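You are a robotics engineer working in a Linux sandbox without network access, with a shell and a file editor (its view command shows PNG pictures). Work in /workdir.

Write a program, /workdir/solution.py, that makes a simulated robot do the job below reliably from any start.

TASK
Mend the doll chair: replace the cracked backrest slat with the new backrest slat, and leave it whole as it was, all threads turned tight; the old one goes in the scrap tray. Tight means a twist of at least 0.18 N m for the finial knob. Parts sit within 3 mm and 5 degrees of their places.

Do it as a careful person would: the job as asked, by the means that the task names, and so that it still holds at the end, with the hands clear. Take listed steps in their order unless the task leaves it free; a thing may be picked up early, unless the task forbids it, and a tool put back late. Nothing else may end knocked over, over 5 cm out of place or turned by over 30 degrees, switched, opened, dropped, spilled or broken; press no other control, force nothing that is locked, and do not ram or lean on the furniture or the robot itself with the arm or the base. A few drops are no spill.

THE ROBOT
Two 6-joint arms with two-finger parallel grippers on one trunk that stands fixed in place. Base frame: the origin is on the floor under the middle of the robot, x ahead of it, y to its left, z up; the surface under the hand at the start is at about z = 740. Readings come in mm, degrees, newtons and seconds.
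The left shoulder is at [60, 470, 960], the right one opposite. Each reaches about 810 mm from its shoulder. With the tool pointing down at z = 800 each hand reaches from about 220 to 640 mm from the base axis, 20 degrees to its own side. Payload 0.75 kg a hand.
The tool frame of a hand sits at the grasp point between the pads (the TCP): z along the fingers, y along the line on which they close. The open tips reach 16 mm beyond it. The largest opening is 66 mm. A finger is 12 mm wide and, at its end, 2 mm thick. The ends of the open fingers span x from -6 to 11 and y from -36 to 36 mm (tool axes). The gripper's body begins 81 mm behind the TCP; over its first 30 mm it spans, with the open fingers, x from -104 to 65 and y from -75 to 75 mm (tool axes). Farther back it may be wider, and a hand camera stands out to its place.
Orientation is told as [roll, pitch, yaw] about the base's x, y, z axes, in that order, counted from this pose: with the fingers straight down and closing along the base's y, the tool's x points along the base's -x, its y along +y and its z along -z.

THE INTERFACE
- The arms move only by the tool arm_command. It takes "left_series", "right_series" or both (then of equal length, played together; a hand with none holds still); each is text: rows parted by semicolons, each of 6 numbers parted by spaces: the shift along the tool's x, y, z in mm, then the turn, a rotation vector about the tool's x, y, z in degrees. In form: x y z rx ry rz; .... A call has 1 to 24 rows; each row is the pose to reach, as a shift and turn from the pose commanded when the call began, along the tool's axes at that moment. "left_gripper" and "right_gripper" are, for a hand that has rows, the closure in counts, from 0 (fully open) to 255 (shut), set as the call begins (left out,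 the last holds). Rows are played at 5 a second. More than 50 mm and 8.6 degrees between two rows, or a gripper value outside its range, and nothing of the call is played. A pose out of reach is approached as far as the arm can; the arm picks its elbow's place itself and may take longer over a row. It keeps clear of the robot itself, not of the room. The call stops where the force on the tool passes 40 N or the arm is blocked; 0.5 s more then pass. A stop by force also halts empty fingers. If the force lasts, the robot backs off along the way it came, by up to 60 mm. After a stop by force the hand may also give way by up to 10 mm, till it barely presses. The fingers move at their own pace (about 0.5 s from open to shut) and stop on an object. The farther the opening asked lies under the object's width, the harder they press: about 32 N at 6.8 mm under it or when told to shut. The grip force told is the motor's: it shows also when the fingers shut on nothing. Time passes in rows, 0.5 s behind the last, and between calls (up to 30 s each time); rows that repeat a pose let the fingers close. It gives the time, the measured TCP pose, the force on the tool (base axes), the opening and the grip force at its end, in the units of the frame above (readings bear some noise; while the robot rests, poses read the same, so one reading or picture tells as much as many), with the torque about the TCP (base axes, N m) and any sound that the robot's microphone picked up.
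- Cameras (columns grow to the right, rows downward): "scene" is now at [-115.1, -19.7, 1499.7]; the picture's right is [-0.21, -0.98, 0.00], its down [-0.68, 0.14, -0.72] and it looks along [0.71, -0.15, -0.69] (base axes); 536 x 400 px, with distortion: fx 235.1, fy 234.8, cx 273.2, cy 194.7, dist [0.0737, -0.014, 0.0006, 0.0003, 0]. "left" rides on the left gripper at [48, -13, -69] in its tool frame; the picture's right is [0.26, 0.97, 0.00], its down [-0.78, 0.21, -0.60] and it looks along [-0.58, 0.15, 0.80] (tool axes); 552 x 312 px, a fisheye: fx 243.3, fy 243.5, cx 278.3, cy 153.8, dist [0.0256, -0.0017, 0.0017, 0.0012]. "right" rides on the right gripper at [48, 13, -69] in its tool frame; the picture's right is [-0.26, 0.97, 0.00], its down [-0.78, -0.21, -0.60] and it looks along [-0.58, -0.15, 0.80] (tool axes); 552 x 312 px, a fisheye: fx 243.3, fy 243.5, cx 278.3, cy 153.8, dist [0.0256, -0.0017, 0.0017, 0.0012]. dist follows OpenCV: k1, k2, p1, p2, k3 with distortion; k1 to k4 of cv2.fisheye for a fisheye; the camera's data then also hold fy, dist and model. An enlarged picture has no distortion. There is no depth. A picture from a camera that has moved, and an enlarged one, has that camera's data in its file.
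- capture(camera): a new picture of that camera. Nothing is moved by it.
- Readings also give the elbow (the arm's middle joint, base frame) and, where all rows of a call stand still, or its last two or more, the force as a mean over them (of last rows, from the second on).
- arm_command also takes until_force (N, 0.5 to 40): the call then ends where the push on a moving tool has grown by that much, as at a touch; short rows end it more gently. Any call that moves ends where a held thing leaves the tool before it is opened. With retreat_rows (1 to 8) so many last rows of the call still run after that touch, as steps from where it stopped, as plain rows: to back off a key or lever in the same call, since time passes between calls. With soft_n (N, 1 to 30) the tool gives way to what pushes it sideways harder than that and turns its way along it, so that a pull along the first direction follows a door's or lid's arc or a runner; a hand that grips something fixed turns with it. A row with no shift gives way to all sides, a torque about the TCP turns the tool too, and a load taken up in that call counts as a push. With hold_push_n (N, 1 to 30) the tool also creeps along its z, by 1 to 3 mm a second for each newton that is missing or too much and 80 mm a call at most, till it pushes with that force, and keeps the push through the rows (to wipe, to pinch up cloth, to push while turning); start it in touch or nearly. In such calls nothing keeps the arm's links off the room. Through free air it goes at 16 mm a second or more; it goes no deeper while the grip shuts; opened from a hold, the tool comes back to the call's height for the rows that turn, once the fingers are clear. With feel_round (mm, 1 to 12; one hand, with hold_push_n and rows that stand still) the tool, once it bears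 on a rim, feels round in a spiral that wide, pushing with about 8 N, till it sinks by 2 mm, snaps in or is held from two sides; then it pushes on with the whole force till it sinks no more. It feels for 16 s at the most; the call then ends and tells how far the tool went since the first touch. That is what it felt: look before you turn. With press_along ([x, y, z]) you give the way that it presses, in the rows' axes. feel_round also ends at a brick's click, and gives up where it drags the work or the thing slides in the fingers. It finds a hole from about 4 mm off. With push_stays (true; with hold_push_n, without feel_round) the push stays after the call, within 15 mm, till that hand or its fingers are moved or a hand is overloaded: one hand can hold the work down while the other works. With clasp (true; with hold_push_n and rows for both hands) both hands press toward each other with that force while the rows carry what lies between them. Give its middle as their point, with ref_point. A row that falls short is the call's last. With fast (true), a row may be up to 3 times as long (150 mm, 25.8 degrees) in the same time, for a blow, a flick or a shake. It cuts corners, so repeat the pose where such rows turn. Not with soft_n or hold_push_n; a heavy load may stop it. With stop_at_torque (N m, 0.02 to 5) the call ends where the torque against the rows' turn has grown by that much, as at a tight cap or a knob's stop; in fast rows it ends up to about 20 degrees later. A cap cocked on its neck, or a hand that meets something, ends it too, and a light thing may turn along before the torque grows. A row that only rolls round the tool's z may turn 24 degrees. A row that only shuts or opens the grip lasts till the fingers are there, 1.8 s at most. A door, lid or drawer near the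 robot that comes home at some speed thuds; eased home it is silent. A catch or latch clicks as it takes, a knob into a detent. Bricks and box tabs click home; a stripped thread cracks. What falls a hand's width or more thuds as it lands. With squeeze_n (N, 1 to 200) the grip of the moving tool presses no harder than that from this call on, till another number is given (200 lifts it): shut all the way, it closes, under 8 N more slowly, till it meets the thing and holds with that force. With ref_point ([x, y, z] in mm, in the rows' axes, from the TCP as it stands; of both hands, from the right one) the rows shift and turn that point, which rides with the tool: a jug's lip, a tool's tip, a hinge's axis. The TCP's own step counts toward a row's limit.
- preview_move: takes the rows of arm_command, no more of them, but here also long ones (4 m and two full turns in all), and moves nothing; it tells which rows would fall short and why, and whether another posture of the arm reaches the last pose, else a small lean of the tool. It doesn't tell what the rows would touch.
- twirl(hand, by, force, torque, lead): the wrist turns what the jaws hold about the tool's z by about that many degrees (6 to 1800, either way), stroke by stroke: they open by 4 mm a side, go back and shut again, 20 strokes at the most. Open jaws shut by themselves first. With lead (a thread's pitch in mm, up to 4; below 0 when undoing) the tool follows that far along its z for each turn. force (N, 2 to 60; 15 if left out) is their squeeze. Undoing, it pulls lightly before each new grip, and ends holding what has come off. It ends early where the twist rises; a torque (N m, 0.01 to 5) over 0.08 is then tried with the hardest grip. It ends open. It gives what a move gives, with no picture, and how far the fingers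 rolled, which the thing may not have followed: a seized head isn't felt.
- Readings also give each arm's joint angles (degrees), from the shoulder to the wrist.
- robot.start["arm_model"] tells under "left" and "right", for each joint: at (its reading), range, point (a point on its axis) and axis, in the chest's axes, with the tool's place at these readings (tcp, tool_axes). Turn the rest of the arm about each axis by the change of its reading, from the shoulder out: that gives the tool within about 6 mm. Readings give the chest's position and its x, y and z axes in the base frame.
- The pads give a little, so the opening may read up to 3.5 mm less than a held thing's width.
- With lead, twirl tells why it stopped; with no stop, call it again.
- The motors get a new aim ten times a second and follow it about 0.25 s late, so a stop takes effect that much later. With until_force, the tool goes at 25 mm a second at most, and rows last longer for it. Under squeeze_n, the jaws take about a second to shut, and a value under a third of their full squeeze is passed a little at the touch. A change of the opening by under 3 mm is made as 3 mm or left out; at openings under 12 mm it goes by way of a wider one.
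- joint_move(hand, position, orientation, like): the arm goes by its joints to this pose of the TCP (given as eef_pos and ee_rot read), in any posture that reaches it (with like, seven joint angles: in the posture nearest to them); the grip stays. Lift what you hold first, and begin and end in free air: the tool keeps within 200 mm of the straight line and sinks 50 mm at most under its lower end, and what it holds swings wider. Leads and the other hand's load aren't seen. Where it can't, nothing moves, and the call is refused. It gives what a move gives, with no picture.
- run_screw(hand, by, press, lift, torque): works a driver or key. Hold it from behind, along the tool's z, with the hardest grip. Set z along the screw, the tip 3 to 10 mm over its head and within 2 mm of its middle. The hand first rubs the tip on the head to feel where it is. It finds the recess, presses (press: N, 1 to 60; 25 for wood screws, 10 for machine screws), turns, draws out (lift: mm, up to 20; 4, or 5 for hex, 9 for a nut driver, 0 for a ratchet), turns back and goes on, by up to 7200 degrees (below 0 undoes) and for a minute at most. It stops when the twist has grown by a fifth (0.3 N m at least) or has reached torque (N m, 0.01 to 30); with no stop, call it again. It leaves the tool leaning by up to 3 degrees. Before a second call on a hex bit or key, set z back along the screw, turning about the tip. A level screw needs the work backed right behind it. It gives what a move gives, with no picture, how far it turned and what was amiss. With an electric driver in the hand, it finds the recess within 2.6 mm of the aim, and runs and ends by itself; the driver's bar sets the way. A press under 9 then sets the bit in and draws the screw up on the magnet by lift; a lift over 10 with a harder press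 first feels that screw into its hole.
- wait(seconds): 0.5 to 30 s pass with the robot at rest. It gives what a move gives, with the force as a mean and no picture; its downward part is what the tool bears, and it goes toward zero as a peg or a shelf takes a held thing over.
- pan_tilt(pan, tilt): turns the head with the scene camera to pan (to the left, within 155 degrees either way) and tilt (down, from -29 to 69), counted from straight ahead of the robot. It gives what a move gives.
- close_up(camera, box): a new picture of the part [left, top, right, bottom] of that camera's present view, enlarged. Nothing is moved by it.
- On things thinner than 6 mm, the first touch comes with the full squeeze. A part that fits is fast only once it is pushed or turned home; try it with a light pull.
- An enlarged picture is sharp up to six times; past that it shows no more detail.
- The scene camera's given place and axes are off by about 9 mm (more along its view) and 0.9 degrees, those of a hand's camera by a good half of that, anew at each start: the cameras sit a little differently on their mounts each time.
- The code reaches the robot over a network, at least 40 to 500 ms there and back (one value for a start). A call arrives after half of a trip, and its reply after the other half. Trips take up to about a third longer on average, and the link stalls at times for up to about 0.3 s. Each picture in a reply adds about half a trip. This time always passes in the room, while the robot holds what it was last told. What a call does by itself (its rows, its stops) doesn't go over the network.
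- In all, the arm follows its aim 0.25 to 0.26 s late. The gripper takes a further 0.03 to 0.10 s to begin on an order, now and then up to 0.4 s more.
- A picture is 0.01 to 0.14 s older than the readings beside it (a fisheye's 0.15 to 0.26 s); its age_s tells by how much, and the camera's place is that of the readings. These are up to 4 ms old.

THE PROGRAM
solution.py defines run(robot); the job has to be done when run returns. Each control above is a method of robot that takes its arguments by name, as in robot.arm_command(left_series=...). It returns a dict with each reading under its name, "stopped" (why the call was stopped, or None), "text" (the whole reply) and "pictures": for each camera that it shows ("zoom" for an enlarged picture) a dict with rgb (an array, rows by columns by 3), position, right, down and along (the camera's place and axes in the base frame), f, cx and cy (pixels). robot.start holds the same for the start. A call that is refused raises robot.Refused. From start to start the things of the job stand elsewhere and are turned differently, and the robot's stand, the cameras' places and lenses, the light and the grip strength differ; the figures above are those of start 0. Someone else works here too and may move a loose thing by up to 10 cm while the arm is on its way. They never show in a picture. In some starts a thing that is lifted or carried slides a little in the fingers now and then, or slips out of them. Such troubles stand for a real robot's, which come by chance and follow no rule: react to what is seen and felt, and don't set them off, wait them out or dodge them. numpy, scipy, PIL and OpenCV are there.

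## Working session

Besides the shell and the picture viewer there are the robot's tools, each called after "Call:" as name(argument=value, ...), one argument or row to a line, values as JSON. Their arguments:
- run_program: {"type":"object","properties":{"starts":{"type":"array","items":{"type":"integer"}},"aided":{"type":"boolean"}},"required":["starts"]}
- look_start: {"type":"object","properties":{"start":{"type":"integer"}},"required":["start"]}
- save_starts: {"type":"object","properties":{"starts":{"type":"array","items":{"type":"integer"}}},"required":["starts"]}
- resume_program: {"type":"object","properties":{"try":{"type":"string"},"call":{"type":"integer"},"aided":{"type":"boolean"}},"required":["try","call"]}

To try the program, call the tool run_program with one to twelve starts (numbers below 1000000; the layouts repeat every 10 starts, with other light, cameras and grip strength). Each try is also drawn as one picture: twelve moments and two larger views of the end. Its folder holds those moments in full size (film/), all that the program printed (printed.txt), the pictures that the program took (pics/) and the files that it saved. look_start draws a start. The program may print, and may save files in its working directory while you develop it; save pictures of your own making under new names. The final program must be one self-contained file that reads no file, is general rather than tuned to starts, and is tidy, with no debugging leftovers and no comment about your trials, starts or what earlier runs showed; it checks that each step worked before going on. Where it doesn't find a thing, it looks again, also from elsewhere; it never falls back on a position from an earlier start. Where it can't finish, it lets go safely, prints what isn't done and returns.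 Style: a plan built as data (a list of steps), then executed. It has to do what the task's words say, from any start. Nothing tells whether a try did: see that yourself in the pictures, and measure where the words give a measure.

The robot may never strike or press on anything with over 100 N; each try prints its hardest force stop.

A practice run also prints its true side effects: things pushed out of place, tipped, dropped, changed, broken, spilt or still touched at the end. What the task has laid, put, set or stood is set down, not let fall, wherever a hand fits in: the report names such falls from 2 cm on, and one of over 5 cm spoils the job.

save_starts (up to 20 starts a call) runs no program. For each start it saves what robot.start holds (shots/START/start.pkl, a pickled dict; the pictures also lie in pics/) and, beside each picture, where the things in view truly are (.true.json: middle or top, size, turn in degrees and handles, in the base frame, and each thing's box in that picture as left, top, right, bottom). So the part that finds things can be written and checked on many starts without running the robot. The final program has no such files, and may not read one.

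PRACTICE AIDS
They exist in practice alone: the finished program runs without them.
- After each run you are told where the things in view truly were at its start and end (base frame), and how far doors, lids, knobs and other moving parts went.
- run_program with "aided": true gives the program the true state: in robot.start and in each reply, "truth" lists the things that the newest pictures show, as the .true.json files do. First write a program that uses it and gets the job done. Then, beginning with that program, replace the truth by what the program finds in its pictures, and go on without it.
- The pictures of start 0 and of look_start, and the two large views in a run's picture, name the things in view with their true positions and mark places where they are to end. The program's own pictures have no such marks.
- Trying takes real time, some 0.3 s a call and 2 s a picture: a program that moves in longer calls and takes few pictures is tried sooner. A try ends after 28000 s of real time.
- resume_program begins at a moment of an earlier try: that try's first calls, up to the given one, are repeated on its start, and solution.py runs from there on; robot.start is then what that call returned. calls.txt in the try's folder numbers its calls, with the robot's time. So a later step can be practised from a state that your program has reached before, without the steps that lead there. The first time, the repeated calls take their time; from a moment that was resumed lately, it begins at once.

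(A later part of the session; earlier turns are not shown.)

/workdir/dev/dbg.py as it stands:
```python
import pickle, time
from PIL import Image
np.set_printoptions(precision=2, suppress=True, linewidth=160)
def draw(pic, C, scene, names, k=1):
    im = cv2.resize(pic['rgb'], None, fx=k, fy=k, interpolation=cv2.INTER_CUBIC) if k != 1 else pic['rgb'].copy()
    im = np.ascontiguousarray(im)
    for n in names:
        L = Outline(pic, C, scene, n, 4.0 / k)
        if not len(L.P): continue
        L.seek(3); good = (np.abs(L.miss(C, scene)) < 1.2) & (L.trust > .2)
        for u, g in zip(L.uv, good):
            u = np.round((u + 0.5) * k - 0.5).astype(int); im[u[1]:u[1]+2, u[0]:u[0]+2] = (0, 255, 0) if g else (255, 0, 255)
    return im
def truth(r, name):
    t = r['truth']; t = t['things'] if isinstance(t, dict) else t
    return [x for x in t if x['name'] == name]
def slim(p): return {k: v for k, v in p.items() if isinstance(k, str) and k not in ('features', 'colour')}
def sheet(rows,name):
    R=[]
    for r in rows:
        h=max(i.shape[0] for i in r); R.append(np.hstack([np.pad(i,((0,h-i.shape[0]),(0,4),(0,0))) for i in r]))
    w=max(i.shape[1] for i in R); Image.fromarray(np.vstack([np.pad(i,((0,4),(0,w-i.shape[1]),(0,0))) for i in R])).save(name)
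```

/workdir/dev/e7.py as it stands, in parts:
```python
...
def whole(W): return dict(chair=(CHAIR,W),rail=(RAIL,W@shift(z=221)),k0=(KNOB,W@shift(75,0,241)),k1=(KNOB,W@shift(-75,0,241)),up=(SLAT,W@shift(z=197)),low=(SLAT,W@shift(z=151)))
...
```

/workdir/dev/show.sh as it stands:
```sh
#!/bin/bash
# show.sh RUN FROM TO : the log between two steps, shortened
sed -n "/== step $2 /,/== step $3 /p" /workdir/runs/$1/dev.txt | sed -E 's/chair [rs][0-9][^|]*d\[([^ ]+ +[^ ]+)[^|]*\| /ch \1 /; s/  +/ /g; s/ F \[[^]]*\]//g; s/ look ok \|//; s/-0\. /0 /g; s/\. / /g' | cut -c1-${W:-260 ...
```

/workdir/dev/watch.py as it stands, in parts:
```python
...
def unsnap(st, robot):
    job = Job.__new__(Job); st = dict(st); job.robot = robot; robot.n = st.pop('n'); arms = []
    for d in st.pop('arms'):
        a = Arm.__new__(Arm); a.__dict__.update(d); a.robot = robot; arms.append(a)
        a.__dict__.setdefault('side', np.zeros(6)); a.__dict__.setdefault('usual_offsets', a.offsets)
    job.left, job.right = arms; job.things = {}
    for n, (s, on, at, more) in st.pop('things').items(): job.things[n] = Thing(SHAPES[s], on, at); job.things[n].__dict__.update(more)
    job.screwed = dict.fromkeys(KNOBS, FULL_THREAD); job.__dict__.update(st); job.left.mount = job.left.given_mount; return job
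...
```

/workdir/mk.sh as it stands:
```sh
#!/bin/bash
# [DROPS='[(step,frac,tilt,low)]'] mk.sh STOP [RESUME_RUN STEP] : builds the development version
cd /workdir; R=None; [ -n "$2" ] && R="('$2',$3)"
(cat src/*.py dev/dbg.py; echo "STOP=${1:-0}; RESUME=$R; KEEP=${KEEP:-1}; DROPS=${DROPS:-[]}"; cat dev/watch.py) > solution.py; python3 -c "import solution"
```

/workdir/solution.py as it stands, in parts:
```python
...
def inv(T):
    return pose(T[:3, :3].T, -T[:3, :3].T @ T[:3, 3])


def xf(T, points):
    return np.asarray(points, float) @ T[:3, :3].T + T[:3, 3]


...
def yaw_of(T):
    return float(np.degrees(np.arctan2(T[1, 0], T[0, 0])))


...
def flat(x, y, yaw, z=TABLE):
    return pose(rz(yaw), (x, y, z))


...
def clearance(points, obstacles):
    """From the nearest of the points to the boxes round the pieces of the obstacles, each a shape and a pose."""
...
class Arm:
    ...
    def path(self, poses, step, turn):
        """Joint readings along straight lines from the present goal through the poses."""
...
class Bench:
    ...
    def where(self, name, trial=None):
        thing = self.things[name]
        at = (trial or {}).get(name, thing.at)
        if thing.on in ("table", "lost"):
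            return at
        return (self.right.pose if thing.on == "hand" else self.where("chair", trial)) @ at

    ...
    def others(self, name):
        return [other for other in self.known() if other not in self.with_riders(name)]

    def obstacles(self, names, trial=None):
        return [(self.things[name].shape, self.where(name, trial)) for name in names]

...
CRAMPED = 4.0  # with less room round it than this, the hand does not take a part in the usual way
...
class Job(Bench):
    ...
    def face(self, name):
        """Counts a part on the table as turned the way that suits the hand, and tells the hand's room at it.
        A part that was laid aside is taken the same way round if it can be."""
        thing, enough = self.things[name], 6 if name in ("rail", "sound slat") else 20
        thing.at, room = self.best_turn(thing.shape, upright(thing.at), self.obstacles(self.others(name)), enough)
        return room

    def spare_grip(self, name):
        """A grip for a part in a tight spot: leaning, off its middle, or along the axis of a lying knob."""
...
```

View /workdir/pics/s.png

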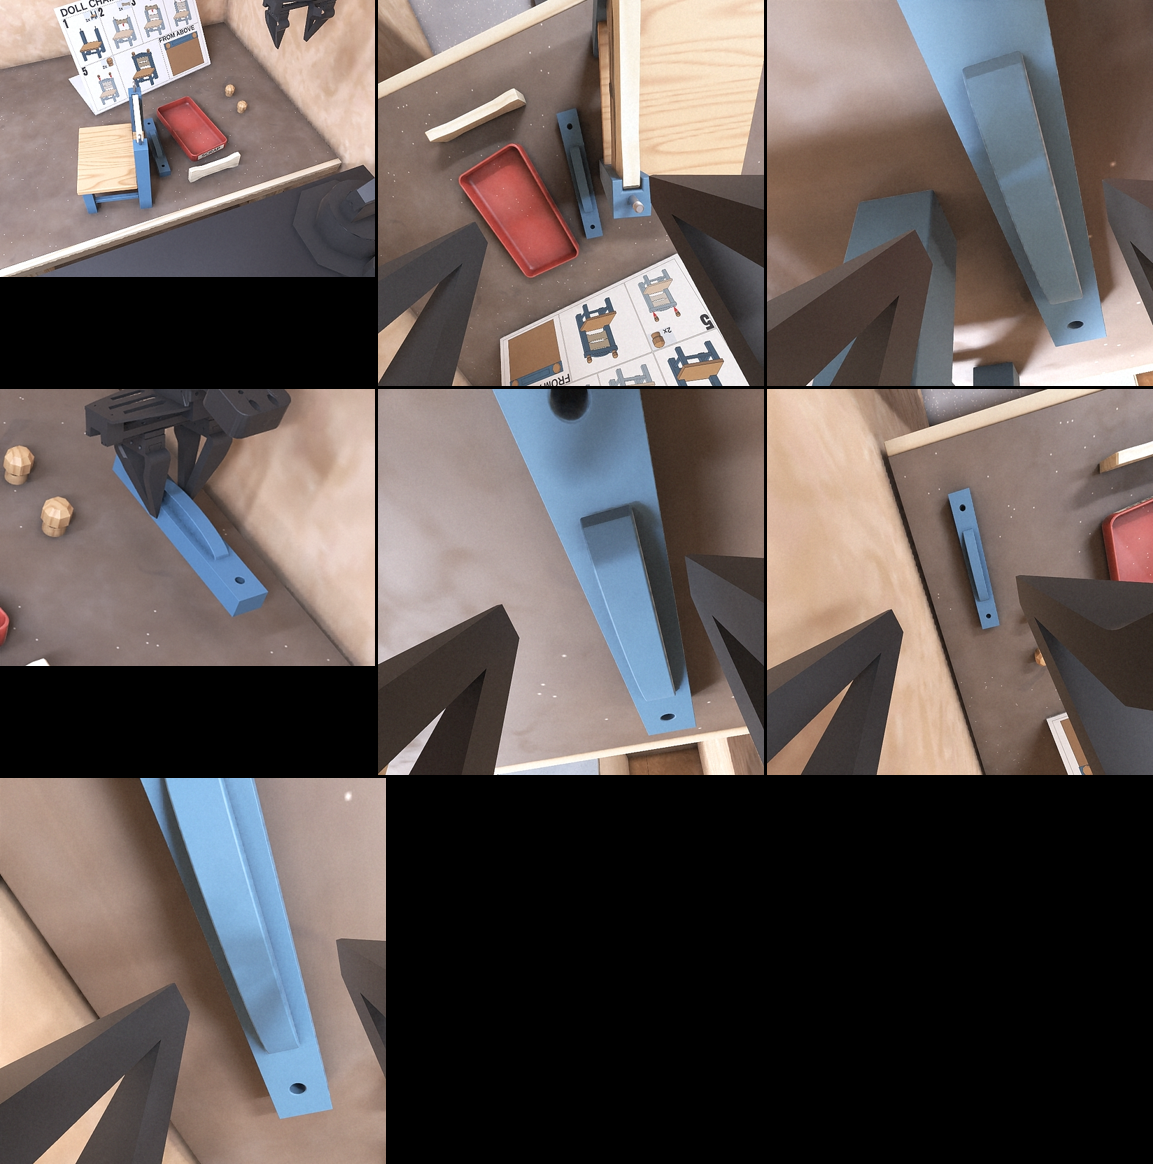

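```bash
cd /workdir && KEEP=0 ./mk.sh 0 && cat dev/sum.sh && df -h /workdir | tail -1
```

```text
#!/bin/bash
# sum.sh RUN : one line per run with step times and troubles
for d in /workdir/runs/$1_start*; do echo "--- $(basename $d): $(grep -o '== step [0-9]* call [0-9]* t [0-9]*' $d/dev.txt | awk '{printf "%s@%s ", $3,$5; t=$7} END {print "t=" t}')"; grep -o "could not.*\|not done.*\|heard: [a-z ]*\|STOP.\{70\}\|^[A-Za-z.0-9]*[eE]rror.*" $d/dev.txt | cut -c1-140; done
/dev/vda        252G   19G   63G  23% /
```

Call:
run_program(
  starts=[80,81,82,83,84,85,86,87,88,89,90,91],
)

```text
start 80: the program ran to its end; ended at 1020 s after 538 calls; force stops 0; side effects: none; picture: runs/050_start80/film.png
truly, at the start (base frame, mm): doll chair middle [397.0, -81.0, 864.0], turned -111.0 degrees; backrest slat middle [297.0, -301.0, 763.0], turned -79.0 degrees; backrest slat middle [457.0, -104.0, 937.0], turned -111.0 degrees; crest rail middle [457.0, -104.0, 977.0], turned -111.0 degrees; finial knob middle [483.0, -33.0, 998.0], turned -111.0 degrees; finial knob middle [430.0, -174.0, 998.0], turned -111.0 degrees; cracked backrest slat middle [457.0, -104.0, 891.0], turned -111.0 degrees; doll scrap top [522.0, -321.0, 744.0], turned -97.0 degrees; long spacer middle [346.0, 444.0, 750.0], turned 1.0 degrees; long spacer middle [348.0, 373.0, 750.0], turned -180.0 degrees; short spacer middle [322.0, 302.0, 750.0], turned 0.0 degrees; scrap tray middle [522.0, -321.0, 755.0], turned -97.0 degrees; long spacer middle [482.0, 443.0, 750.0], turned 179.0 degrees
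truly, at the end (base frame, mm): doll chair middle [399.0, -84.0, 864.0], turned -110.0 degrees; backrest slat middle [459.0, -107.0, 891.0], turned -110.0 degrees; backrest slat middle [460.0, -106.0, 937.0], turned -110.0 degrees; crest rail middle [459.0, -107.0, 977.0], turned -110.0 degrees; finial knob middle [485.0, -36.0, 998.0], turned -168.0 degrees; finial knob middle [433.0, -177.0, 998.0], turned 163.0 degrees; cracked backrest slat middle [521.0, -321.0, 767.0], turned -7.0 degrees; doll scrap top [522.0, -321.0, 744.0], turned -97.0 degrees; long spacer middle [348.0, 373.0, 750.0], turned -180.0 degrees; short spacer middle [322.0, 302.0, 750.0], turned 0.0 degrees; long spacer middle [346.0, 444.0, 750.0], turned 1.0 degrees; scrap tray middle [522.0, -321.0, 755.0], turned -97.0 degrees; short spacer middle [414.0, 301.0, 750.0], turned 2.0 degrees; long spacer middle [484.0, 372.0, 750.0], turned -1.0 degrees; long spacer middle [482.0, 443.0, 750.0], turned 179.0 degrees; short spacer middle [506.0, 302.0, 750.0], turned -1.0 degrees
steps 20

start 81: the program ran to its end; ended at 1079 s after 600 calls; force stops 0; side effects: none; picture: runs/050_start81/film.png
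truly, at the start (base frame, mm): doll chair middle [382.0, -89.0, 864.0], turned -58.0 degrees; backrest slat middle [338.0, -323.0, 763.0], turned -64.0 degrees; backrest slat middle [437.0, -56.0, 937.0], turned -58.0 degrees; crest rail middle [437.0, -56.0, 977.0], turned -58.0 degrees; finial knob middle [397.0, 8.0, 998.0], turned -58.0 degrees; finial knob middle [476.0, -120.0, 998.0], turned -58.0 degrees; cracked backrest slat middle [437.0, -56.0, 891.0], turned -58.0 degrees; doll scrap top [503.0, -326.0, 744.0], turned -82.0 degrees; long spacer middle [346.0, 444.0, 750.0], turned 1.0 degrees; long spacer middle [348.0, 373.0, 750.0], turned -180.0 degrees; scrap tray middle [503.0, -326.0, 755.0], turned -82.0 degrees; short spacer middle [322.0, 302.0, 750.0], turned 0.0 degrees; long spacer middle [482.0, 443.0, 750.0], turned 179.0 degrees
truly, at the end (base frame, mm): doll chair middle [365.0, -106.0, 864.0], turned -58.0 degrees; backrest slat middle [419.0, -73.0, 891.0], turned -58.0 degrees; backrest slat middle [419.0, -73.0, 937.0], turned -58.0 degrees; crest rail middle [420.0, -73.0, 977.0], turned -58.0 degrees; finial knob middle [380.0, -9.0, 998.0], turned -98.0 degrees; finial knob middle [459.0, -137.0, 998.0], turned 129.0 degrees; cracked backrest slat middle [503.0, -323.0, 767.0], turned -172.0 degrees; doll scrap top [503.0, -326.0, 744.0], turned -82.0 degrees; long spacer middle [348.0, 373.0, 750.0], turned -180.0 degrees; short spacer middle [322.0, 302.0, 750.0], turned 0.0 degrees; scrap tray middle [503.0, -326.0, 755.0], turned -82.0 degrees; long spacer middle [346.0, 444.0, 750.0], turned 1.0 degrees; short spacer middle [414.0, 301.0, 750.0], turned 2.0 degrees; long spacer middle [484.0, 372.0, 750.0], turned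 -1.0 degrees; long spacer middle [482.0, 443.0, 750.0], turned 179.0 degrees; short spacer middle [506.0, 302.0, 750.0], turned -1.0 degrees
steps 20

start 82: the program ran to its end; ended at 968 s after 521 calls; force stops 0; side effects: none; picture: runs/050_start82/film.png
truly, at the start (base frame, mm): doll chair middle [387.0, -103.0, 864.0], turned -80.0 degrees; backrest slat middle [318.0, -327.0, 763.0], turned -103.0 degrees; backrest slat middle [450.0, -92.0, 937.0], turned -80.0 degrees; crest rail middle [450.0, -92.0, 977.0], turned -80.0 degrees; finial knob middle [437.0, -18.0, 998.0], turned -80.0 degrees; finial knob middle [463.0, -166.0, 998.0], turned -80.0 degrees; cracked backrest slat middle [450.0, -92.0, 891.0], turned -80.0 degrees; doll scrap top [478.0, -355.0, 744.0], turned -55.0 degrees; long spacer middle [346.0, 444.0, 750.0], turned 1.0 degrees; scrap tray middle [478.0, -355.0, 755.0], turned -55.0 degrees; long spacer middle [348.0, 373.0, 750.0], turned -180.0 degrees; short spacer middle [322.0, 302.0, 750.0], turned 0.0 degrees; long spacer middle [482.0, 443.0, 750.0], turned 179.0 degrees
truly, at the end (base frame, mm): doll chair middle [391.0, -107.0, 864.0], turned -80.0 degrees; backrest slat middle [454.0, -96.0, 891.0], turned -80.0 degrees; backrest slat middle [454.0, -96.0, 937.0], turned -80.0 degrees; crest rail middle [454.0, -96.0, 977.0], turned -80.0 degrees; finial knob middle [441.0, -22.0, 998.0], turned -120.0 degrees; finial knob middle [467.0, -170.0, 998.0], turned -166.0 degrees; cracked backrest slat middle [479.0, -353.0, 767.0], turned -145.0 degrees; doll scrap top [478.0, -355.0, 744.0], turned -55.0 degrees; scrap tray middle [478.0, -355.0, 755.0], turned -55.0 degrees; long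 spacer middle [348.0, 373.0, 750.0], turned -180.0 degrees; short spacer middle [322.0, 302.0, 750.0], turned 0.0 degrees; long spacer middle [346.0, 444.0, 750.0], turned 1.0 degrees; short spacer middle [414.0, 301.0, 750.0], turned 2.0 degrees; long spacer middle [484.0, 372.0, 750.0], turned -1.0 degrees; long spacer middle [482.0, 443.0, 750.0], turned 179.0 degrees; short spacer middle [506.0, 302.0, 750.0], turned -1.0 degrees
steps 20

start 83: the program ran to its end; ended at 955 s after 545 calls; force stops 0; side effects: none; picture: runs/050_start83/film.png
truly, at the start (base frame, mm): doll chair middle [361.0, -61.0, 864.0], turned -87.0 degrees; backrest slat middle [361.0, -267.0, 763.0], turned -55.0 degrees; backrest slat middle [425.0, -58.0, 937.0], turned -87.0 degrees; crest rail middle [425.0, -58.0, 977.0], turned -87.0 degrees; finial knob middle [421.0, 17.0, 998.0], turned -87.0 degrees; finial knob middle [429.0, -133.0, 998.0], turned -87.0 degrees; cracked backrest slat middle [425.0, -58.0, 891.0], turned -87.0 degrees; doll scrap top [537.0, -359.0, 744.0], turned -124.0 degrees; long spacer middle [346.0, 444.0, 750.0], turned 1.0 degrees; long spacer middle [348.0, 373.0, 750.0], turned -180.0 degrees; short spacer middle [322.0, 302.0, 750.0], turned 0.0 degrees; long spacer middle [482.0, 443.0, 750.0], turned 179.0 degrees
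truly, at the end (base frame, mm): doll chair middle [363.0, -61.0, 864.0], turned -87.0 degrees; backrest slat middle [427.0, -57.0, 891.0], turned -87.0 degrees; backrest slat middle [427.0, -57.0, 937.0], turned -87.0 degrees; crest rail middle [427.0, -57.0, 977.0], turned -87.0 degrees; finial knob middle [423.0, 17.0, 998.0], turned 163.0 degrees; finial knob middle [431.0, -133.0, 998.0], turned -176.0 degrees; cracked backrest slat middle [538.0, -356.0, 767.0], turned -34.0 degrees; doll scrap top [537.0, -359.0, 744.0], turned -124.0 degrees; long spacer middle [348.0, 373.0, 750.0], turned -180.0 degrees; scrap tray middle [537.0, -359.0, 755.0], turned -124.0 degrees; short spacer middle [322.0, 302.0, 750.0], turned 0.0 degrees; long spacer middle [346.0, 444.0, 750.0], turned 1.0 degrees; short spacer middle [414.0, 301.0, 750.0], turned 2.0 degrees; long spacer middle [484.0, 372.0, 750.0], turned -1.0 degrees; long spacer middle [482.0, 443.0, 750.0], turned 179.0 degrees; short spacer middle [506.0, 302.0, 750.0], turned -1.0 degrees
steps 20

start 84: the program ran to its end; ended at 1181 s after 543 calls; force stops 0; side effects: none; picture: runs/050_start84/film.png
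truly, at the start (base frame, mm): doll chair middle [387.0, -49.0, 864.0], turned -115.0 degrees; backrest slat middle [341.0, -322.0, 763.0], turned -59.0 degrees; backrest slat middle [445.0, -76.0, 937.0], turned -115.0 degrees; crest rail middle [445.0, -76.0, 977.0], turned -115.0 degrees; finial knob middle [477.0, -8.0, 998.0], turned -115.0 degrees; finial knob middle [413.0, -144.0, 998.0], turned -115.0 degrees; cracked backrest slat middle [445.0, -76.0, 891.0], turned -115.0 degrees; doll scrap top [508.0, -354.0, 744.0], turned -99.0 degrees; long spacer middle [346.0, 444.0, 750.0], turned 1.0 degrees; long spacer middle [348.0, 373.0, 750.0], turned -180.0 degrees; scrap tray middle [508.0, -354.0, 755.0], turned -99.0 degrees; short spacer middle [322.0, 302.0, 750.0], turned 0.0 degrees; long spacer middle [482.0, 443.0, 750.0], turned 179.0 degrees
truly, at the end (base frame, mm): doll chair middle [388.0, -51.0, 864.0], turned -115.0 degrees; backrest slat middle [446.0, -78.0, 891.0], turned -115.0 degrees; backrest slat middle [446.0, -78.0, 937.0], turned -115.0 degrees; crest rail middle [446.0, -79.0, 977.0], turned -115.0 degrees; finial knob middle [477.0, -10.0, 998.0], turned -155.0 degrees; finial knob middle [415.0, -146.0, 998.0], turned 160.0 degrees; cracked backrest slat middle [508.0, -352.0, 767.0], turned -8.0 degrees; doll scrap top [508.0, -354.0, 744.0], turned -99.0 degrees; scrap tray middle [508.0, -354.0, 755.0], turned -99.0 degrees; long spacer middle [348.0, 373.0, 750.0], turned -180.0 degrees; short spacer middle [322.0, 302.0, 750.0], turned 0.0 degrees; long spacer middle [346.0, 444.0, 750.0], turned 1.0 degrees; short spacer middle [414.0, 301.0, 750.0], turned 2.0 degrees; long spacer middle [484.0, 372.0, 750.0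], turned -1.0 degrees; long spacer middle [482.0, 443.0, 750.0], turned 179.0 degrees; short spacer middle [506.0, 302.0, 750.0], turned -1.0 degrees
steps 20

start 85: the program ran to its end; ended at 1006 s after 533 calls; force stops 0; side effects: none; picture: runs/050_start85/film.png
truly, at the start (base frame, mm): doll chair middle [420.0, -95.0, 864.0], turned -89.0 degrees; backrest slat middle [308.0, -325.0, 763.0], turned -85.0 degrees; backrest slat middle [484.0, -94.0, 937.0], turned -89.0 degrees; crest rail middle [484.0, -94.0, 977.0], turned -89.0 degrees; finial knob middle [482.0, -19.0, 998.0], turned -89.0 degrees; finial knob middle [485.0, -169.0, 998.0], turned -89.0 degrees; cracked backrest slat middle [484.0, -94.0, 891.0], turned -89.0 degrees; doll scrap top [530.0, -344.0, 744.0], turned -107.0 degrees; long spacer middle [346.0, 444.0, 750.0], turned 1.0 degrees; long spacer middle [348.0, 373.0, 750.0], turned -180.0 degrees; short spacer middle [322.0, 302.0, 750.0], turned 0.0 degrees; long spacer middle [482.0, 443.0, 750.0], turned 179.0 degrees; scrap tray middle [530.0, -344.0, 755.0], turned -107.0 degrees
truly, at the end (base frame, mm): doll chair middle [421.0, -96.0, 864.0], turned -89.0 degrees; backrest slat middle [484.0, -95.0, 891.0], turned -89.0 degrees; backrest slat middle [484.0, -94.0, 937.0], turned -89.0 degrees; crest rail middle [485.0, -95.0, 977.0], turned -89.0 degrees; finial knob middle [483.0, -20.0, 998.0], turned -131.0 degrees; finial knob middle [486.0, -170.0, 998.0], turned -173.0 degrees; cracked backrest slat middle [529.0, -343.0, 767.0], turned -17.0 degrees; doll scrap top [530.0, -344.0, 744.0], turned -107.0 degrees; long spacer middle [348.0, 373.0, 750.0], turned -180.0 degrees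; short spacer middle [322.0, 302.0, 750.0], turned 0.0 degrees; scrap tray middle [530.0, -344.0, 755.0], turned -107.0 degrees; long spacer middle [346.0, 444.0, 750.0], turned 1.0 degrees; short spacer middle [414.0, 301.0, 750.0], turned 2.0 degrees; long spacer middle [484.0, 372.0, 750.0], turned -1.0 degrees; long spacer middle [482.0, 443.0, 750.0], turned 179.0 degrees; short spacer middle [506.0, 302.0, 750.0], turned -1.0 degrees
steps 20

start 86: the program ran to its end; ended at 1087 s after 549 calls; force stops 0; side effects: none; picture: runs/050_start86/film.png
truly, at the start (base frame, mm): doll chair middle [360.0, -76.0, 864.0], turned -98.0 degrees; backrest slat middle [296.0, -308.0, 763.0], turned -70.0 degrees; backrest slat middle [423.0, -85.0, 937.0], turned -98.0 degrees; crest rail middle [423.0, -85.0, 977.0], turned -98.0 degrees; finial knob middle [434.0, -11.0, 998.0], turned -98.0 degrees; finial knob middle [413.0, -159.0, 998.0], turned -98.0 degrees; cracked backrest slat middle [423.0, -85.0, 891.0], turned -98.0 degrees; doll scrap top [481.0, -325.0, 744.0], turned -71.0 degrees; long spacer middle [346.0, 444.0, 750.0], turned 1.0 degrees; long spacer middle [348.0, 373.0, 750.0], turned -180.0 degrees; scrap tray middle [481.0, -325.0, 755.0], turned -71.0 degrees; short spacer middle [322.0, 302.0, 750.0], turned 0.0 degrees; long spacer middle [482.0, 443.0, 750.0], turned 179.0 degrees
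truly, at the end (base frame, mm): doll chair middle [360.0, -80.0, 864.0], turned -98.0 degrees; backrest slat middle [424.0, -88.0, 891.0], turned -98.0 degrees; backrest slat middle [424.0, -88.0, 937.0], turned -98.0 degrees; crest rail middle [423.0, -89.0, 977.0], turned -98.0 degrees; finial knob middle [434.0, -14.0, 998.0], turned -138.0 degrees; finial knob middle [413.0, -163.0, 998.0], turned 177.0 degrees; cracked backrest slat middle [483.0, -321.0, 767.0], turned -161.0 degrees; doll scrap top [481.0, -325.0, 744.0], turned -71.0 degrees; scrap tray middle [481.0, -325.0, 755.0], turned -71.0 degrees; long spacer middle [348.0, 373.0, 750.0], turned -180.0 degrees; short spacer middle [322.0, 302.0, 750.0], turned 0.0 degrees; long spacer middle [346.0, 444.0, 750.0], turned 1.0 degrees; short spacer middle [414.0, 301.0, 750.0], turned 2.0 degrees; long spacer middle [484.0, 372.0, 750.0], turned -1.0 degrees; long spacer middle [482.0, 443.0, 750.0], turned 179.0 degrees; short spacer middle [506.0, 302.0, 750.0], turned -1.0 degrees
steps 20

start 87: the program ran to its end; ended at 958 s after 529 calls; force stops 0; side effects: none; picture: runs/050_start87/film.png
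truly, at the start (base frame, mm): doll chair middle [394.0, -81.0, 864.0], turned -67.0 degrees; backrest slat middle [332.0, -313.0, 763.0], turned -88.0 degrees; backrest slat middle [453.0, -56.0, 937.0], turned -67.0 degrees; crest rail middle [453.0, -56.0, 977.0], turned -67.0 degrees; finial knob middle [423.0, 13.0, 998.0], turned -67.0 degrees; finial knob middle [482.0, -124.0, 998.0], turned -67.0 degrees; cracked backrest slat middle [453.0, -56.0, 891.0], turned -67.0 degrees; doll scrap top [481.0, -308.0, 744.0], turned -79.0 degrees; scrap tray middle [481.0, -308.0, 755.0], turned -79.0 degrees
truly, at the end (base frame, mm): doll chair middle [387.0, -82.0, 864.0], turned -67.0 degrees; backrest slat middle [445.0, -56.0, 891.0], turned -67.0 degrees; backrest slat middle [445.0, -56.0, 937.0], turned -67.0 degrees; crest rail middle [445.0, -57.0, 977.0], turned -66.0 degrees; finial knob middle [416.0, 12.0, 998.0], turned -110.0 degrees; finial knob middle [475.0, -126.0, 998.0], turned -153.0 degrees; cracked backrest slat middle [481.0, -306.0, 767.0], turned -169.0 degrees; doll scrap top [481.0, -308.0, 744.0], turned -79.0 degrees; scrap tray middle [481.0, -308.0, 755.0], turned -79.0 degrees; long spacer middle [348.0, 373.0, 750.0], turned -180.0 degrees; short spacer middle [322.0, 302.0, 750.0], turned 0.0 degrees; long spacer middle [346.0, 444.0, 750.0], turned 1.0 degrees; short spacer middle [414.0, 301.0, 750.0], turned 2.0 degrees; long spacer middle [484.0, 372.0, 750.0], turned -1.0 degrees; long spacer middle [482.0, 443.0, 750.0], turned 179.0 degrees; short spacer middle [506.0, 302.0, 750.0], turned -1.0 degrees
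steps 20

start 88: the program ran to its end; ended at 941 s after 525 calls; force stops 0; side effects: none; picture: runs/050_start88/film.png
truly, at the start (base frame, mm): doll chair middle [412.0, -93.0, 864.0], turned -107.0 degrees; backrest slat middle [309.0, -315.0, 763.0], turned -96.0 degrees; backrest slat middle [474.0, -112.0, 937.0], turned -107.0 degrees; crest rail middle [474.0, -112.0, 977.0], turned -107.0 degrees; finial knob middle [495.0, -40.0, 998.0], turned -107.0 degrees; finial knob middle [452.0, -183.0, 998.0], turned -107.0 degrees; cracked backrest slat middle [474.0, -112.0, 891.0], turned -107.0 degrees; doll scrap top [477.0, -303.0, 744.0], turned -98.0 degrees; long spacer middle [346.0, 444.0, 750.0], turned 1.0 degrees; long spacer middle [482.0, 443.0, 750.0], turned 179.0 degrees; long spacer middle [348.0, 373.0, 750.0], turned -180.0 degrees; long spacer middle [484.0, 372.0, 750.0], turned -1.0 degrees; short spacer middle [414.0, 301.0, 750.0], turned 2.0 degrees; short spacer middle [322.0, 302.0, 750.0], turned 0.0 degrees; seat slat middle [382.0, 666.0, 750.0], turned -90.0 degrees; short spacer middle [594.0, 443.0, 750.0], turned 0.0 degrees
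truly, at the end (base frame, mm): doll chair middle [414.0, -93.0, 864.0], turned -107.0 degrees; backrest slat middle [475.0, -112.0, 891.0], turned -107.0 degrees; backrest slat middle [475.0, -112.0, 937.0], turned -107.0 degrees; crest rail middle [475.0, -112.0, 977.0], turned -107.0 degrees; finial knob middle [496.0, -39.0, 998.0], turned -148.0 degrees; finial knob middle [454.0, -183.0, 998.0], turned 167.0 degrees; cracked backrest slat middle [480.0, -301.0, 767.0], turned -7.0 degrees; doll scrap top [477.0, -303.0, 744.0], turned -98.0 degrees; long spacer middle [348.0, 373.0, 750.0], turned -180.0 degrees; short spacer middle [322.0, 302.0, 750.0], turned 0.0 degrees; scrap tray middle [477.0, -303.0, 755.0], turned -98.0 degrees; long spacer middle [346.0, 444.0, 750.0], turned 1.0 degrees; short spacer middle [414.0, 301.0, 750.0], turned 2.0 degrees; long spacer middle [484.0, 372.0, 750.0], turned -1.0 degrees; long spacer middle [482.0, 443.0, 750.0], turned 179.0 degrees; short spacer middle [506.0, 302.0, 750.0], turned -1.0 degrees
steps 20

start 89: the program ran to its end; ended at 1113 s after 543 calls; force stops 0; side effects: none; picture: runs/050_start89/film.png
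truly, at the start (base frame, mm): doll chair middle [365.0, -66.0, 864.0], turned -80.0 degrees; backrest slat middle [305.0, -254.0, 763.0], turned -104.0 degrees; backrest slat middle [428.0, -56.0, 937.0], turned -80.0 degrees; crest rail middle [428.0, -56.0, 977.0], turned -80.0 degrees; finial knob middle [415.0, 18.0, 998.0], turned -80.0 degrees; finial knob middle [440.0, -130.0, 998.0], turned -80.0 degrees; cracked backrest slat middle [428.0, -56.0, 891.0], turned -80.0 degrees; doll scrap top [486.0, -326.0, 744.0], turned -95.0 degrees; long spacer middle [346.0, 444.0, 750.0], turned 1.0 degrees; long spacer middle [348.0, 373.0, 750.0], turned -180.0 degrees; scrap tray middle [486.0, -326.0, 755.0], turned -95.0 degrees; short spacer middle [322.0, 302.0, 750.0], turned 0.0 degrees; long spacer middle [482.0, 443.0, 750.0], turned 179.0 degrees
truly, at the end (base frame, mm): doll chair middle [366.0, -66.0, 864.0], turned -80.0 degrees; backrest slat middle [429.0, -55.0, 891.0], turned 100.0 degrees; backrest slat middle [429.0, -55.0, 937.0], turned -80.0 degrees; crest rail middle [428.0, -54.0, 977.0], turned -80.0 degrees; finial knob middle [416.0, 19.0, 998.0], turned -139.0 degrees; finial knob middle [442.0, -129.0, 998.0], turned -168.0 degrees; cracked backrest slat middle [484.0, -323.0, 767.0], turned 175.0 degrees; doll scrap top [486.0, -326.0, 744.0], turned -95.0 degrees; scrap tray middle [486.0, -326.0, 755.0], turned -95.0 degrees; long spacer middle [348.0, 373.0, 750.0], turned -180.0 degrees; short spacer middle [322.0, 302.0, 750.0], turned 0.0 degrees; long spacer middle [346.0, 444.0, 750.0], turned 1.0 degrees; short spacer middle [414.0, 301.0, 750.0], turned 2.0 degrees; long spacer middle [484.0, 372.0, 750.0], turned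 -1.0 degrees; long spacer middle [482.0, 443.0, 750.0], turned 179.0 degrees; short spacer middle [506.0, 302.0, 750.0], turned -1.0 degrees
steps 20

start 90: the program ran to its end; ended at 955 s after 537 calls; force stops 0; side effects: none; picture: runs/050_start90/film.png
truly, at the start (base frame, mm): doll chair middle [397.0, -81.0, 864.0], turned -111.0 degrees; backrest slat middle [297.0, -301.0, 763.0], turned -79.0 degrees; backrest slat middle [457.0, -104.0, 937.0], turned -111.0 degrees; crest rail middle [457.0, -104.0, 977.0], turned -111.0 degrees; finial knob middle [483.0, -33.0, 998.0], turned -111.0 degrees; finial knob middle [430.0, -174.0, 998.0], turned -111.0 degrees; cracked backrest slat middle [457.0, -104.0, 891.0], turned -111.0 degrees; doll scrap top [522.0, -321.0, 744.0], turned -97.0 degrees; long spacer middle [346.0, 444.0, 750.0], turned 1.0 degrees; long spacer middle [348.0, 373.0, 750.0], turned -180.0 degrees; short spacer middle [322.0, 302.0, 750.0], turned 0.0 degrees; long spacer middle [482.0, 443.0, 750.0], turned 179.0 degrees
truly, at the end (base frame, mm): doll chair middle [398.0, -83.0, 864.0], turned -110.0 degrees; backrest slat middle [458.0, -106.0, 891.0], turned -110.0 degrees; backrest slat middle [459.0, -105.0, 937.0], turned -110.0 degrees; crest rail middle [459.0, -106.0, 977.0], turned -111.0 degrees; finial knob middle [485.0, -35.0, 998.0], turned -151.0 degrees; finial knob middle [432.0, -176.0, 998.0], turned 161.0 degrees; cracked backrest slat middle [521.0, -321.0, 767.0], turned 173.0 degrees; doll scrap top [522.0, -321.0, 744.0], turned -97.0 degrees; long spacer middle [348.0, 373.0, 750.0], turned -180.0 degrees; short spacer middle [322.0, 302.0, 750.0], turned 0.0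 degrees; long spacer middle [346.0, 444.0, 750.0], turned 1.0 degrees; scrap tray middle [522.0, -321.0, 755.0], turned -97.0 degrees; short spacer middle [414.0, 301.0, 750.0], turned 2.0 degrees; long spacer middle [484.0, 372.0, 750.0], turned -1.0 degrees; long spacer middle [482.0, 443.0, 750.0], turned 179.0 degrees; short spacer middle [506.0, 302.0, 750.0], turned -1.0 degrees
steps 20

start 91: the program ran to its end; ended at 1042 s after 581 calls; force stops 1, the hardest at 40 N; side effects: none; picture: runs/050_start91/film.png
truly, at the start (base frame, mm): doll chair middle [382.0, -89.0, 864.0], turned -58.0 degrees; backrest slat middle [338.0, -323.0, 763.0], turned -64.0 degrees; backrest slat middle [437.0, -56.0, 937.0], turned -58.0 degrees; crest rail middle [437.0, -56.0, 977.0], turned -58.0 degrees; finial knob middle [397.0, 8.0, 998.0], turned -58.0 degrees; finial knob middle [476.0, -120.0, 998.0], turned -58.0 degrees; cracked backrest slat middle [437.0, -56.0, 891.0], turned -58.0 degrees; doll scrap top [503.0, -326.0, 744.0], turned -82.0 degrees
truly, at the end (base frame, mm): doll chair middle [373.0, -100.0, 864.0], turned -58.0 degrees; backrest slat middle [427.0, -67.0, 891.0], turned -58.0 degrees; backrest slat middle [427.0, -67.0, 937.0], turned -58.0 degrees; crest rail middle [427.0, -67.0, 977.0], turned -58.0 degrees; finial knob middle [387.0, -3.0, 998.0], turned -101.0 degrees; finial knob middle [467.0, -130.0, 998.0], turned 128.0 degrees; cracked backrest slat middle [505.0, -325.0, 767.0], turned -172.0 degrees; doll scrap top [503.0, -326.0, 744.0], turned -82.0 degrees; long spacer middle [348.0, 373.0, 750.0], turned -180.0 degrees; short spacer middle [322.0, 302.0, 750.0], turned 0.0 degrees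; long spacer middle [346.0, 444.0, 750.0], turned 1.0 degrees; scrap tray middle [503.0, -326.0, 755.0], turned -82.0 degrees; short spacer middle [414.0, 301.0, 750.0], turned 2.0 degrees; long spacer middle [484.0, 372.0, 750.0], turned -1.0 degrees; long spacer middle [482.0, 443.0, 750.0], turned 179.0 degrees; short spacer middle [506.0, 302.0, 750.0], turned -1.0 degrees
steps 20
```

```bash
cd /workdir && dev/sum.sh 050 | sed -E 's/^(--- [^:]*):.* (t=.*)/\1 \2/'; python3 dev/stats.py 050 2>&1 | tail -16
```

```text
--- 050_start80 t=1020
--- 050_start81 t=1079
could not put the right knob back: the right knob is not where it should be
--- 050_start82 t=968
--- 050_start83 t=954
--- 050_start84 t=1181
--- 050_start85 t=1006
--- 050_start86 t=1087
could not put the right knob back: the right knob is not where it should be
--- 050_start87 t=958
--- 050_start88 t=940
--- 050_start89 t=1113
--- 050_start90 t=955
--- 050_start91 t=1042
STOP stopped in row 13 (right hand): the held thing left the tool; the com
heard: thud 
could not put the right knob back: the right arm was stopped: stopped in row 13 (right hand): the held thing left the tool; the commanded po
STOP stopped in row 1 (right hand): the force on the tool passed its limit
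could not put the chair back where it stood: the right hand was stopped: stopped in row 1 (right hand): the force on the tool passed its lim
look tray r 12 med 1.0 0.74@85:041 0.75@91:042 0.93@86:044
lookL90 chair rsl 3 med 0.96 0.93@91:072 0.96@91:070 0.96@91:071
lookL90 knob r 1 med 0.85 0.85@91:069
lookL90 knob rsl 3 med 0.72 0.71@91:071 0.72@91:072 0.75@91:070
search140 knob r 2 med 0.85 0.82@86:067 0.85@81:067
search140 tray s 5 med 0.83 0.72@86:043 0.78@84:043 0.83@83:044
search140L90 knob r 1 med 1.0 1.0@91:068
search15 knob r 25 med 0.86 0.78@80:078 0.78@81:071 0.78@88:078
search15 rail r 12 med 1.0 0.95@83:060 0.96@85:057 1.0@80:056
search15 slat r 24 med 0.99 0.92@80:044 0.97@80:050 0.97@82:053
search25 tray r 2 med 0.97 0.9@91:043 0.97@85:042
search380 chair s 12 med 0.95 0.49@88:001 0.81@83:001 0.82@84:001
search380 slat s 12 med 1.0 0.94@84:003 0.97@81:003 0.97@83:003
search380 tray s 12 med 0.85 0.72@86:002 0.74@82:002 0.77@83:002
sight left 51 med 0.91 0.83@87 0.83@87 0.84@88
sight right 73 med 0.92 0.72@80 0.75@83 0.76@80
```

```bash
cd /workdir && W=250 dev/show.sh 050_start91 18 20; grep -n "search380" runs/050_start88/dev.txt | cut -c1-200 | head -4; grep -n "force on the tool" runs/050_start91/dev.txt | head -1| cut -c1-500
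```

```text
== step 18 call 541 t 961 real 2027 done: tighten the left knob
 v101 c548 t974 ch -0.5 -1.2 rail r141/144,s36/36 d[-0.4 -0.3 0.5 0.1 0.5 0.2] rel[0 -0.7 221.8 0 0.5 0.1]
 settle 1 [-0.8 -0.6 -1.7 -0.6 -0.1 0 ]; sink [-0.5 0 -1 -0.6 0 0.3]
 [call 556 t 994.9 STOP stopped in row 1 (right hand): the force on the tool passed its limit at 40 N (the readings are from after the stop); the commanded pose is now the measured one stops so far: 1, the hardest at 40 N | stopped in row 1 (right ha
could not put the chair back where it stood: the right hand was stopped: stopped in row 1 (right hand): the force on the tool passed its limit at 40 N (the readings are from after the stop); the commanded pose is now the measured one
 v102 c569 t1017 ch -0.8 0.6 rail r140/144,s69/75 d[0.6 -0.6 0.6 0.6 -0.1 0 ] rel[0.6 -0.6 221.6 0.6 -0.1 0 ]
 settle 1 [-1.2 -1 -3.4 -0.6 0.5 0.2]; sink [-1.8 -1.5 -2.8 -0.7 0.6 -0.1]
 v103 c579 t1035 ch -3.9 4.6 rail r137/140,s71/80 d[0.4 -0.7 0.9 0.7 -0.1 0 ] rel[0.4 -0.7 221.9 0.7 -0.1 0 ]

== step 19 call 579 t 1035 real 2182 done: put the chair back where it stood

== step 20 call 581 t 1042 real 2187 done: clear the hands
1:  v001 c5 t6 search380 ok | chair s49/101 d[-136.2  51.8  -0.3  0.   0.2 -16.7]
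13:  v002 c22 t34 search380 ok | tray s58/65 d[54.5 55.1 -1.5 -0.6 0.6 82.3]
14:  v003 c24 t36 search380 ok | new slat s37/37 d[66.1 -112.3  -1.5  0.1  0.  -5.6]
188:   [call 556 t 994.9 STOP stopped in row 1 (right hand): the force on the tool passed its limit at 40 N (the readings are from after the stop); the commanded pose is now the measured one stops so far: 1, the hardest at 40 N | stopped in row 1 (right hand): the force on the tool passed its limit at 40 N (the readings are from after the stop); the ]
```

```bash
cd /workdir && python3 - <<'E'
import pickle, numpy as np
np.set_printoptions(precision=1, suppress=True, linewidth=200)
log = pickle.load(open('runs/050_start91/log.pkl','rb'))
for n,name,kw,r in log:
    if 549<=n<=560 or 572<=n<=578:
        if name=='arm_command':
            s=kw.get('right_series','')
            print(n, r['time'], 'rows', s.count(';')+1, 'g', kw.get('right_gripper'), 'pos', r['right_eef_pos'], 'rot', r['right_ee_rot'], 'F', r['right_ft_force'], 'T', r['right_torque'], 'op', r['right_opening'], 'q', r['right_joint angles'])
E
python3 - <<'E'
import pickle, glob, numpy as np
# force at the release of the chair in the return step, across runs
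for d in sorted(glob.glob('/workdir/runs/050_start*')+glob.glob('/workdir/runs/046_start*')):
    log = pickle.load(open(d+'/log.pkl','rb'))
    tail=[(n,kw,r) for n,name,kw,r in log[-22:] if name=='arm_command' and 'right_series' in kw]
    print(d[-7:], ' '.join(f"{np.linalg.norm(r['right_ft_force']):.0f}{'g' if 'right_gripper' in kw else ''}" for n,kw,r in tail))
E
```

```text
549 976.9 rows 10 g None pos [387.2, -160.3, 1011.4] rot [-3.4, -16.2, -14.3] F [0.6, 0.5, 0.8] T [-0.07, 0.0, 0.03] op 44.9 q [50.5, 15.2, 0.0, 80.8, -16.3, 80.6, 67.4]
550 979.6 rows 11 g None pos [387.5, -160.2, 976.3] rot [-3.5, -16.2, -14.0] F [-0.3, -0.2, 1.5] T [-0.03, 0.09, 0.02] op 44.9 q [50.5, 16.3, 0.0, 85.9, -16.7, 74.6, 68.9]
551 981.5 rows 3 g 255 pos [387.6, -160.3, 974.3] rot [-3.7, -16.1, -14.2] F [1.1, 1.2, 3.4] T [-0.08, 0.14, 0.02] op 27.1 q [50.5, 16.5, 0.0, 86.0, -16.7, 74.6, 69.2]
552 983.6 rows 8 g None pos [385.3, -161.3, 993.1] rot [-5.3, -15.2, -13.7] F [1.4, 2.3, -7.7] T [-0.3, 0.04, 0.02] op 27.1 q [50.5, 16.5, 0.0, 82.2, -16.2, 79.9, 67.6]
553 989.1 rows 24 g None pos [442.3, -80.1, 1005.9] rot [2.9, -15.3, 86.0] F [-4.9, -4.4, -0.1] T [-0.02, -0.11, -0.21] op 13.2 q [40.9, 33.4, 0.0, 52.6, 12.9, 85.3, -45.6]
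554 991.5 rows 9 g None pos [432.2, -70.4, 1008.4] rot [3.8, -17.1, 120.2] F [-3.0, -0.6, 0.3] T [0.07, 0.1, -0.2] op 13.2 q [40.7, 44.6, 0.0, 32.5, 17.9, 103.0, -76.1]
555 994.0 rows 10 g None pos [434.1, -69.8, 1007.0] rot [0.1, -18.0, 121.0] F [0.1, -1.3, 18.9] T [-0.17, 0.12, -0.31] op 13.2 q [40.6, 39.8, 0.0, 41.6, 17.8, 95.3, -78.3]
556 994.9 rows 3 g 81 pos [435.9, -69.1, 1000.6] rot [0.3, -18.0, 120.7] F [1.8, 1.5, -0.1] T [0.02, -0.06, -0.04] op 32.6 q [40.5, 40.3, 0.0, 41.9, 17.8, 94.7, -78.4]
557 997.2 rows 9 g None pos [447.6, -62.8, 1001.8] rot [1.8, -18.8, 120.2] F [-3.5, -2.2, 11.0] T [-0.16, 0.23, -0.07] op 30.8 q [39.8, 48.3, 0.0, 27.1, 19.3, 102.5, -76.2]
558 998.4 rows 3 g None pos [447.6, -62.7, 1001.8] rot [1.8, -18.8, 120.3] F [-3.1, -3.6, 11.2] T [-0.14, 0.21, -0.03] op 30.8 q [39.9, 48.3, 0.0, 27.1, 19.2, 102.5, -76.2]
559 1001.3 rows 12 g None pos [416.3, -95.9, 1056.3] rot [4.0, -17.8, 119.9] F [6.0, 5.8, 2.5] T [-0.02, 0.05, -0.01] op 30.6 q [39.5, 37.1, 0.0, 36.9, 19.0, 106.3, -75.8]
560 1002.8 rows 1 g None pos [416.4, -95.7, 1056.4] rot [4.0, -17.8, 119.9] F [1.9, 1.9, -0.2] T [0.02, -0.01, -0.03] op 30.6 q [39.5, 37.1, 0.0, 36.8, 19.0, 106.3, -75.8]
572 1024.0 rows 3 g 255 pos [431.8, -82.8, 977.6] rot [4.4, -17.7, 116.6] F [4.7, 3.8, 0.1] T [0.04, 0.01, -0.1] op 27.1 q [39.5, 38.9, 0.0, 48.9, 18.2, 92.5, -77.1]
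573 1026.2 rows 8 g None pos [432.4, -83.5, 1007.9] rot [4.4, -17.3, 116.8] F [-1.4, -1.3, -6.6] T [0.13, -0.15, 0.02] op 27.1 q [39.5, 40.1, 0.0, 40.9, 18.1, 99.1, -75.2]
574 1028.5 rows 9 g None pos [430.5, -70.0, 1003.2] rot [4.9, -16.9, 120.6] F [-2.1, -0.3, -7.6] T [0.17, -0.25, -0.02] op 27.1 q [40.9, 45.6, 0.0, 31.7, 18.0, 104.0, -76.3]
575 1031.1 rows 10 g None pos [430.5, -70.9, 977.6] rot [4.1, -17.3, 120.9] F [2.8, 1.9, 1.2] T [-0.28, -0.02, 0.09] op 27.1 q [40.7, 42.3, 0.0, 42.7, 17.8, 95.9, -79.1]
576 1032.9 rows 3 g 81 pos [430.5, -70.9, 977.7] rot [4.1, -17.3, 120.9] F [1.7, 1.5, 0.5] T [-0.07, 0.01, 0.0] op 45.1 q [40.7, 42.3, 0.0, 42.6, 17.8, 95.9, -79.1]
577 1035.0 rows 8 g None pos [437.8, -81.2, 1024.9] rot [3.6, -17.8, 120.9] F [-3.0, -3.4, -2.3] T [0.07, 0.0, 0.01] op 45.1 q [39.3, 45.0, 0.0, 28.7, 18.9, 106.5, -76.9]
start60 1g 4g 0 2 2 4g 8 11 3 1g 6 1g
start61 1g 4g 4 2 2 9g 7 12 7 5 2g 2 1g
start62 2g 6g 3 1 2 4g 8 13 13 3 1g 2 3g
start63 0g 3g 2 2 1 4g 8 9 2 2g 3 2g
start64 2g 4g 2 1 2 3g 7 12 8 5 4g 3 1g
start65 1g 1g 1 1 1 2g 7 12 3 4g 5 2g
start66 3g 3g 0 2 1 5g 6 7 7 1g 6 2g
start67 2g 4g 2 1 1 2g 7 12 11 2 1g 4 1g
start68 0g 3g 3 1 2 5g 8 12 8 4 2g 3 0g
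start69 0g 2g 2 2 1 1g 8 12 11 7 2g 4 1g
start80 1g 3g 3 2 2 5g 7 7 6 1g 2 3g
start81 1g 5g 2 2 1 2 1g 7 12 9 9 3g 3 2g
start82 4g 5g 4 1 2 5g 7 13 7 7 4g 4 3g
start83 1g 5g 2 1 2 3g 9 6 1 5g 3 1g
start84 1g 5g 1 2 2 4g 8 9 8 5 3g 8 3g
start85 1g 3g 0 2 2 4g 9 10 7 5g 2 1g
start86 2g 4g 1 1 1 5g 7 7 6 5g 3 2g
start87 1g 3g 3 1 2 3g 8 12 7 2 4g 1 1g
start88 2g 1g 1 1 2 4g 7 12 6 5 2g 2 2g
start89 1g 1g 1 2 2 5g 9 12 11 3 2g 5 1g
start90 1g 1g 1 1 2 4g 7 12 3 1g 1 2g
start91 2g 1g 1g 5 8 8 6g 7 8 4 2g 5 1g
```

```bash
cd /workdir && cp -r src src_bak_ctx9 && cat dev/sub.py && cat > dev/room.py <<'E'
import sys, pickle, numpy as np, time
sys.path.insert(0,'/workdir')
import solution as S
from solution import *
from multiprocessing import Pool
class R: n=0
def load(run, step): return unsnap(pickle.load(open(f'/workdir/runs/{run}/step{step:02d}.pkl','rb')), R())
def one(a):
    run, name, st, seed = a
    job = load(run, {'rail':9,'sound slat':10,'left knob':10}[name]); rng = np.random.default_rng(seed)
    th = job.things[name]; th.shape = th.shape.whole.stances[st]; W = job.where('chair')
    while True:
        p = xf(W, (rng.uniform(-150,150), rng.uniform(10,130), 0))
        th.at = flat(p[0], p[1], rng.uniform(0,360), job.floor)
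        if clearance(xf(th.at, th.shape.skin), job.obstacles([o for o in job.others(name) if o != 'tray'])) > 2 and clearance(xf(th.at, th.shape.skin), job.obstacles(['tray'])) > 2: break
    loc = inv(W) @ th.at
    if job.face(name) >= CRAMPED: r = 'plain'
    else:
        try: job.spare_grip(name); r = 'spare'
        except Trouble: r = 'none'
    return name, st, r, loc[0,3], loc[1,3], yaw_of(loc)
if __name__ == '__main__':
    jobs = [(f'050_start{80+k%10}', n, st, k) for n, st in (('rail',0),('rail',1),('sound slat',0),('sound slat',1),('left knob',0),('left knob',1)) for k in range(60)]
    t=time.time(); res = Pool(8).map(one, jobs); print(time.time()-t)
    for key in dict.fromkeys(r[:2] for r in res):
        rs = [r for r in res if r[:2]==key]
        print(key, {w: sum(r[2]==w for r in rs) for w in ('plain','spare','none')}, ' '.join(f'({r[3]:.0f},{r[4]:.0f},{r[5]%180:.0f})' for r in rs if r[2]=='none')[:170])
E
nproc; OMP_NUM_THREADS=1 python3 dev/room.py
```

```text
def sub(f,*pairs):
    f='/workdir/'+f; s=open(f).read()
    for a,b in pairs:
        assert s.count(a)==1,(a,s.count(a)); s=s.replace(a,b)
    open(f,'w').write(s)
def cut(f,a,b,new):
    f='/workdir/'+f; s=open(f).read(); assert s.count(a)==1,(a,s.count(a)); i=s.index(a); j=s.index(b,i+1) if b else len(s)
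    open(f,'w').write(s[:i]+new+s[j:])
2
15.452657222747803
('rail', 0) {'plain': 14, 'spare': 29, 'none': 17} (41,42,30) (26,48,166) (-74,63,17) (32,37,63) (115,120,88) (37,54,19) (-14,66,169) (13,23,74) (112,20,103) (-40,10,84) (40,30,35) (59,48,59) (-32,56,22) (121,18,77) (1,75
('rail', 1) {'plain': 9, 'spare': 33, 'none': 18} (41,42,30) (-74,63,17) (32,37,63) (115,120,88) (37,54,19) (38,87,60) (13,23,74) (-51,59,42) (-40,10,84) (40,30,35) (59,48,59) (-32,56,22) (121,18,77) (1,75,62) (-39,74,30
('sound slat', 0) {'plain': 18, 'spare': 28, 'none': 14} (-113,32,14) (-74,63,17) (-19,68,37) (37,54,19) (99,53,88) (-11,78,178) (7,59,41) (-23,23,0) (58,87,62) (-32,56,22) (-79,61,48) (121,18,77) (-85,29,168) (-49,33,9)
('sound slat', 1) {'plain': 11, 'spare': 22, 'none': 27} (41,42,30) (47,77,69) (-6,29,100) (32,37,63) (115,120,88) (37,54,19) (-14,66,169) (20,62,49) (-40,36,154) (43,79,6) (13,23,74) (7,59,41) (46,65,11) (-9,60,141) (112,20,10
('left knob', 0) {'plain': 15, 'spare': 35, 'none': 10} (111,44,50) (66,51,179) (104,29,36) (-40,34,47) (-40,10,84) (-3,38,39) (59,48,59) (-17,78,162) (-96,58,157) (122,19,113)
('left knob', 1) {'plain': 11, 'spare': 33, 'none': 16} (41,42,30) (11,51,148) (111,44,50) (66,51,179) (104,29,36) (-40,34,47) (-40,10,84) (-3,38,39) (59,48,59) (-17,78,162) (-49,65,171) (-96,58,157) (-7,51,52) (22,73,109) (12
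```

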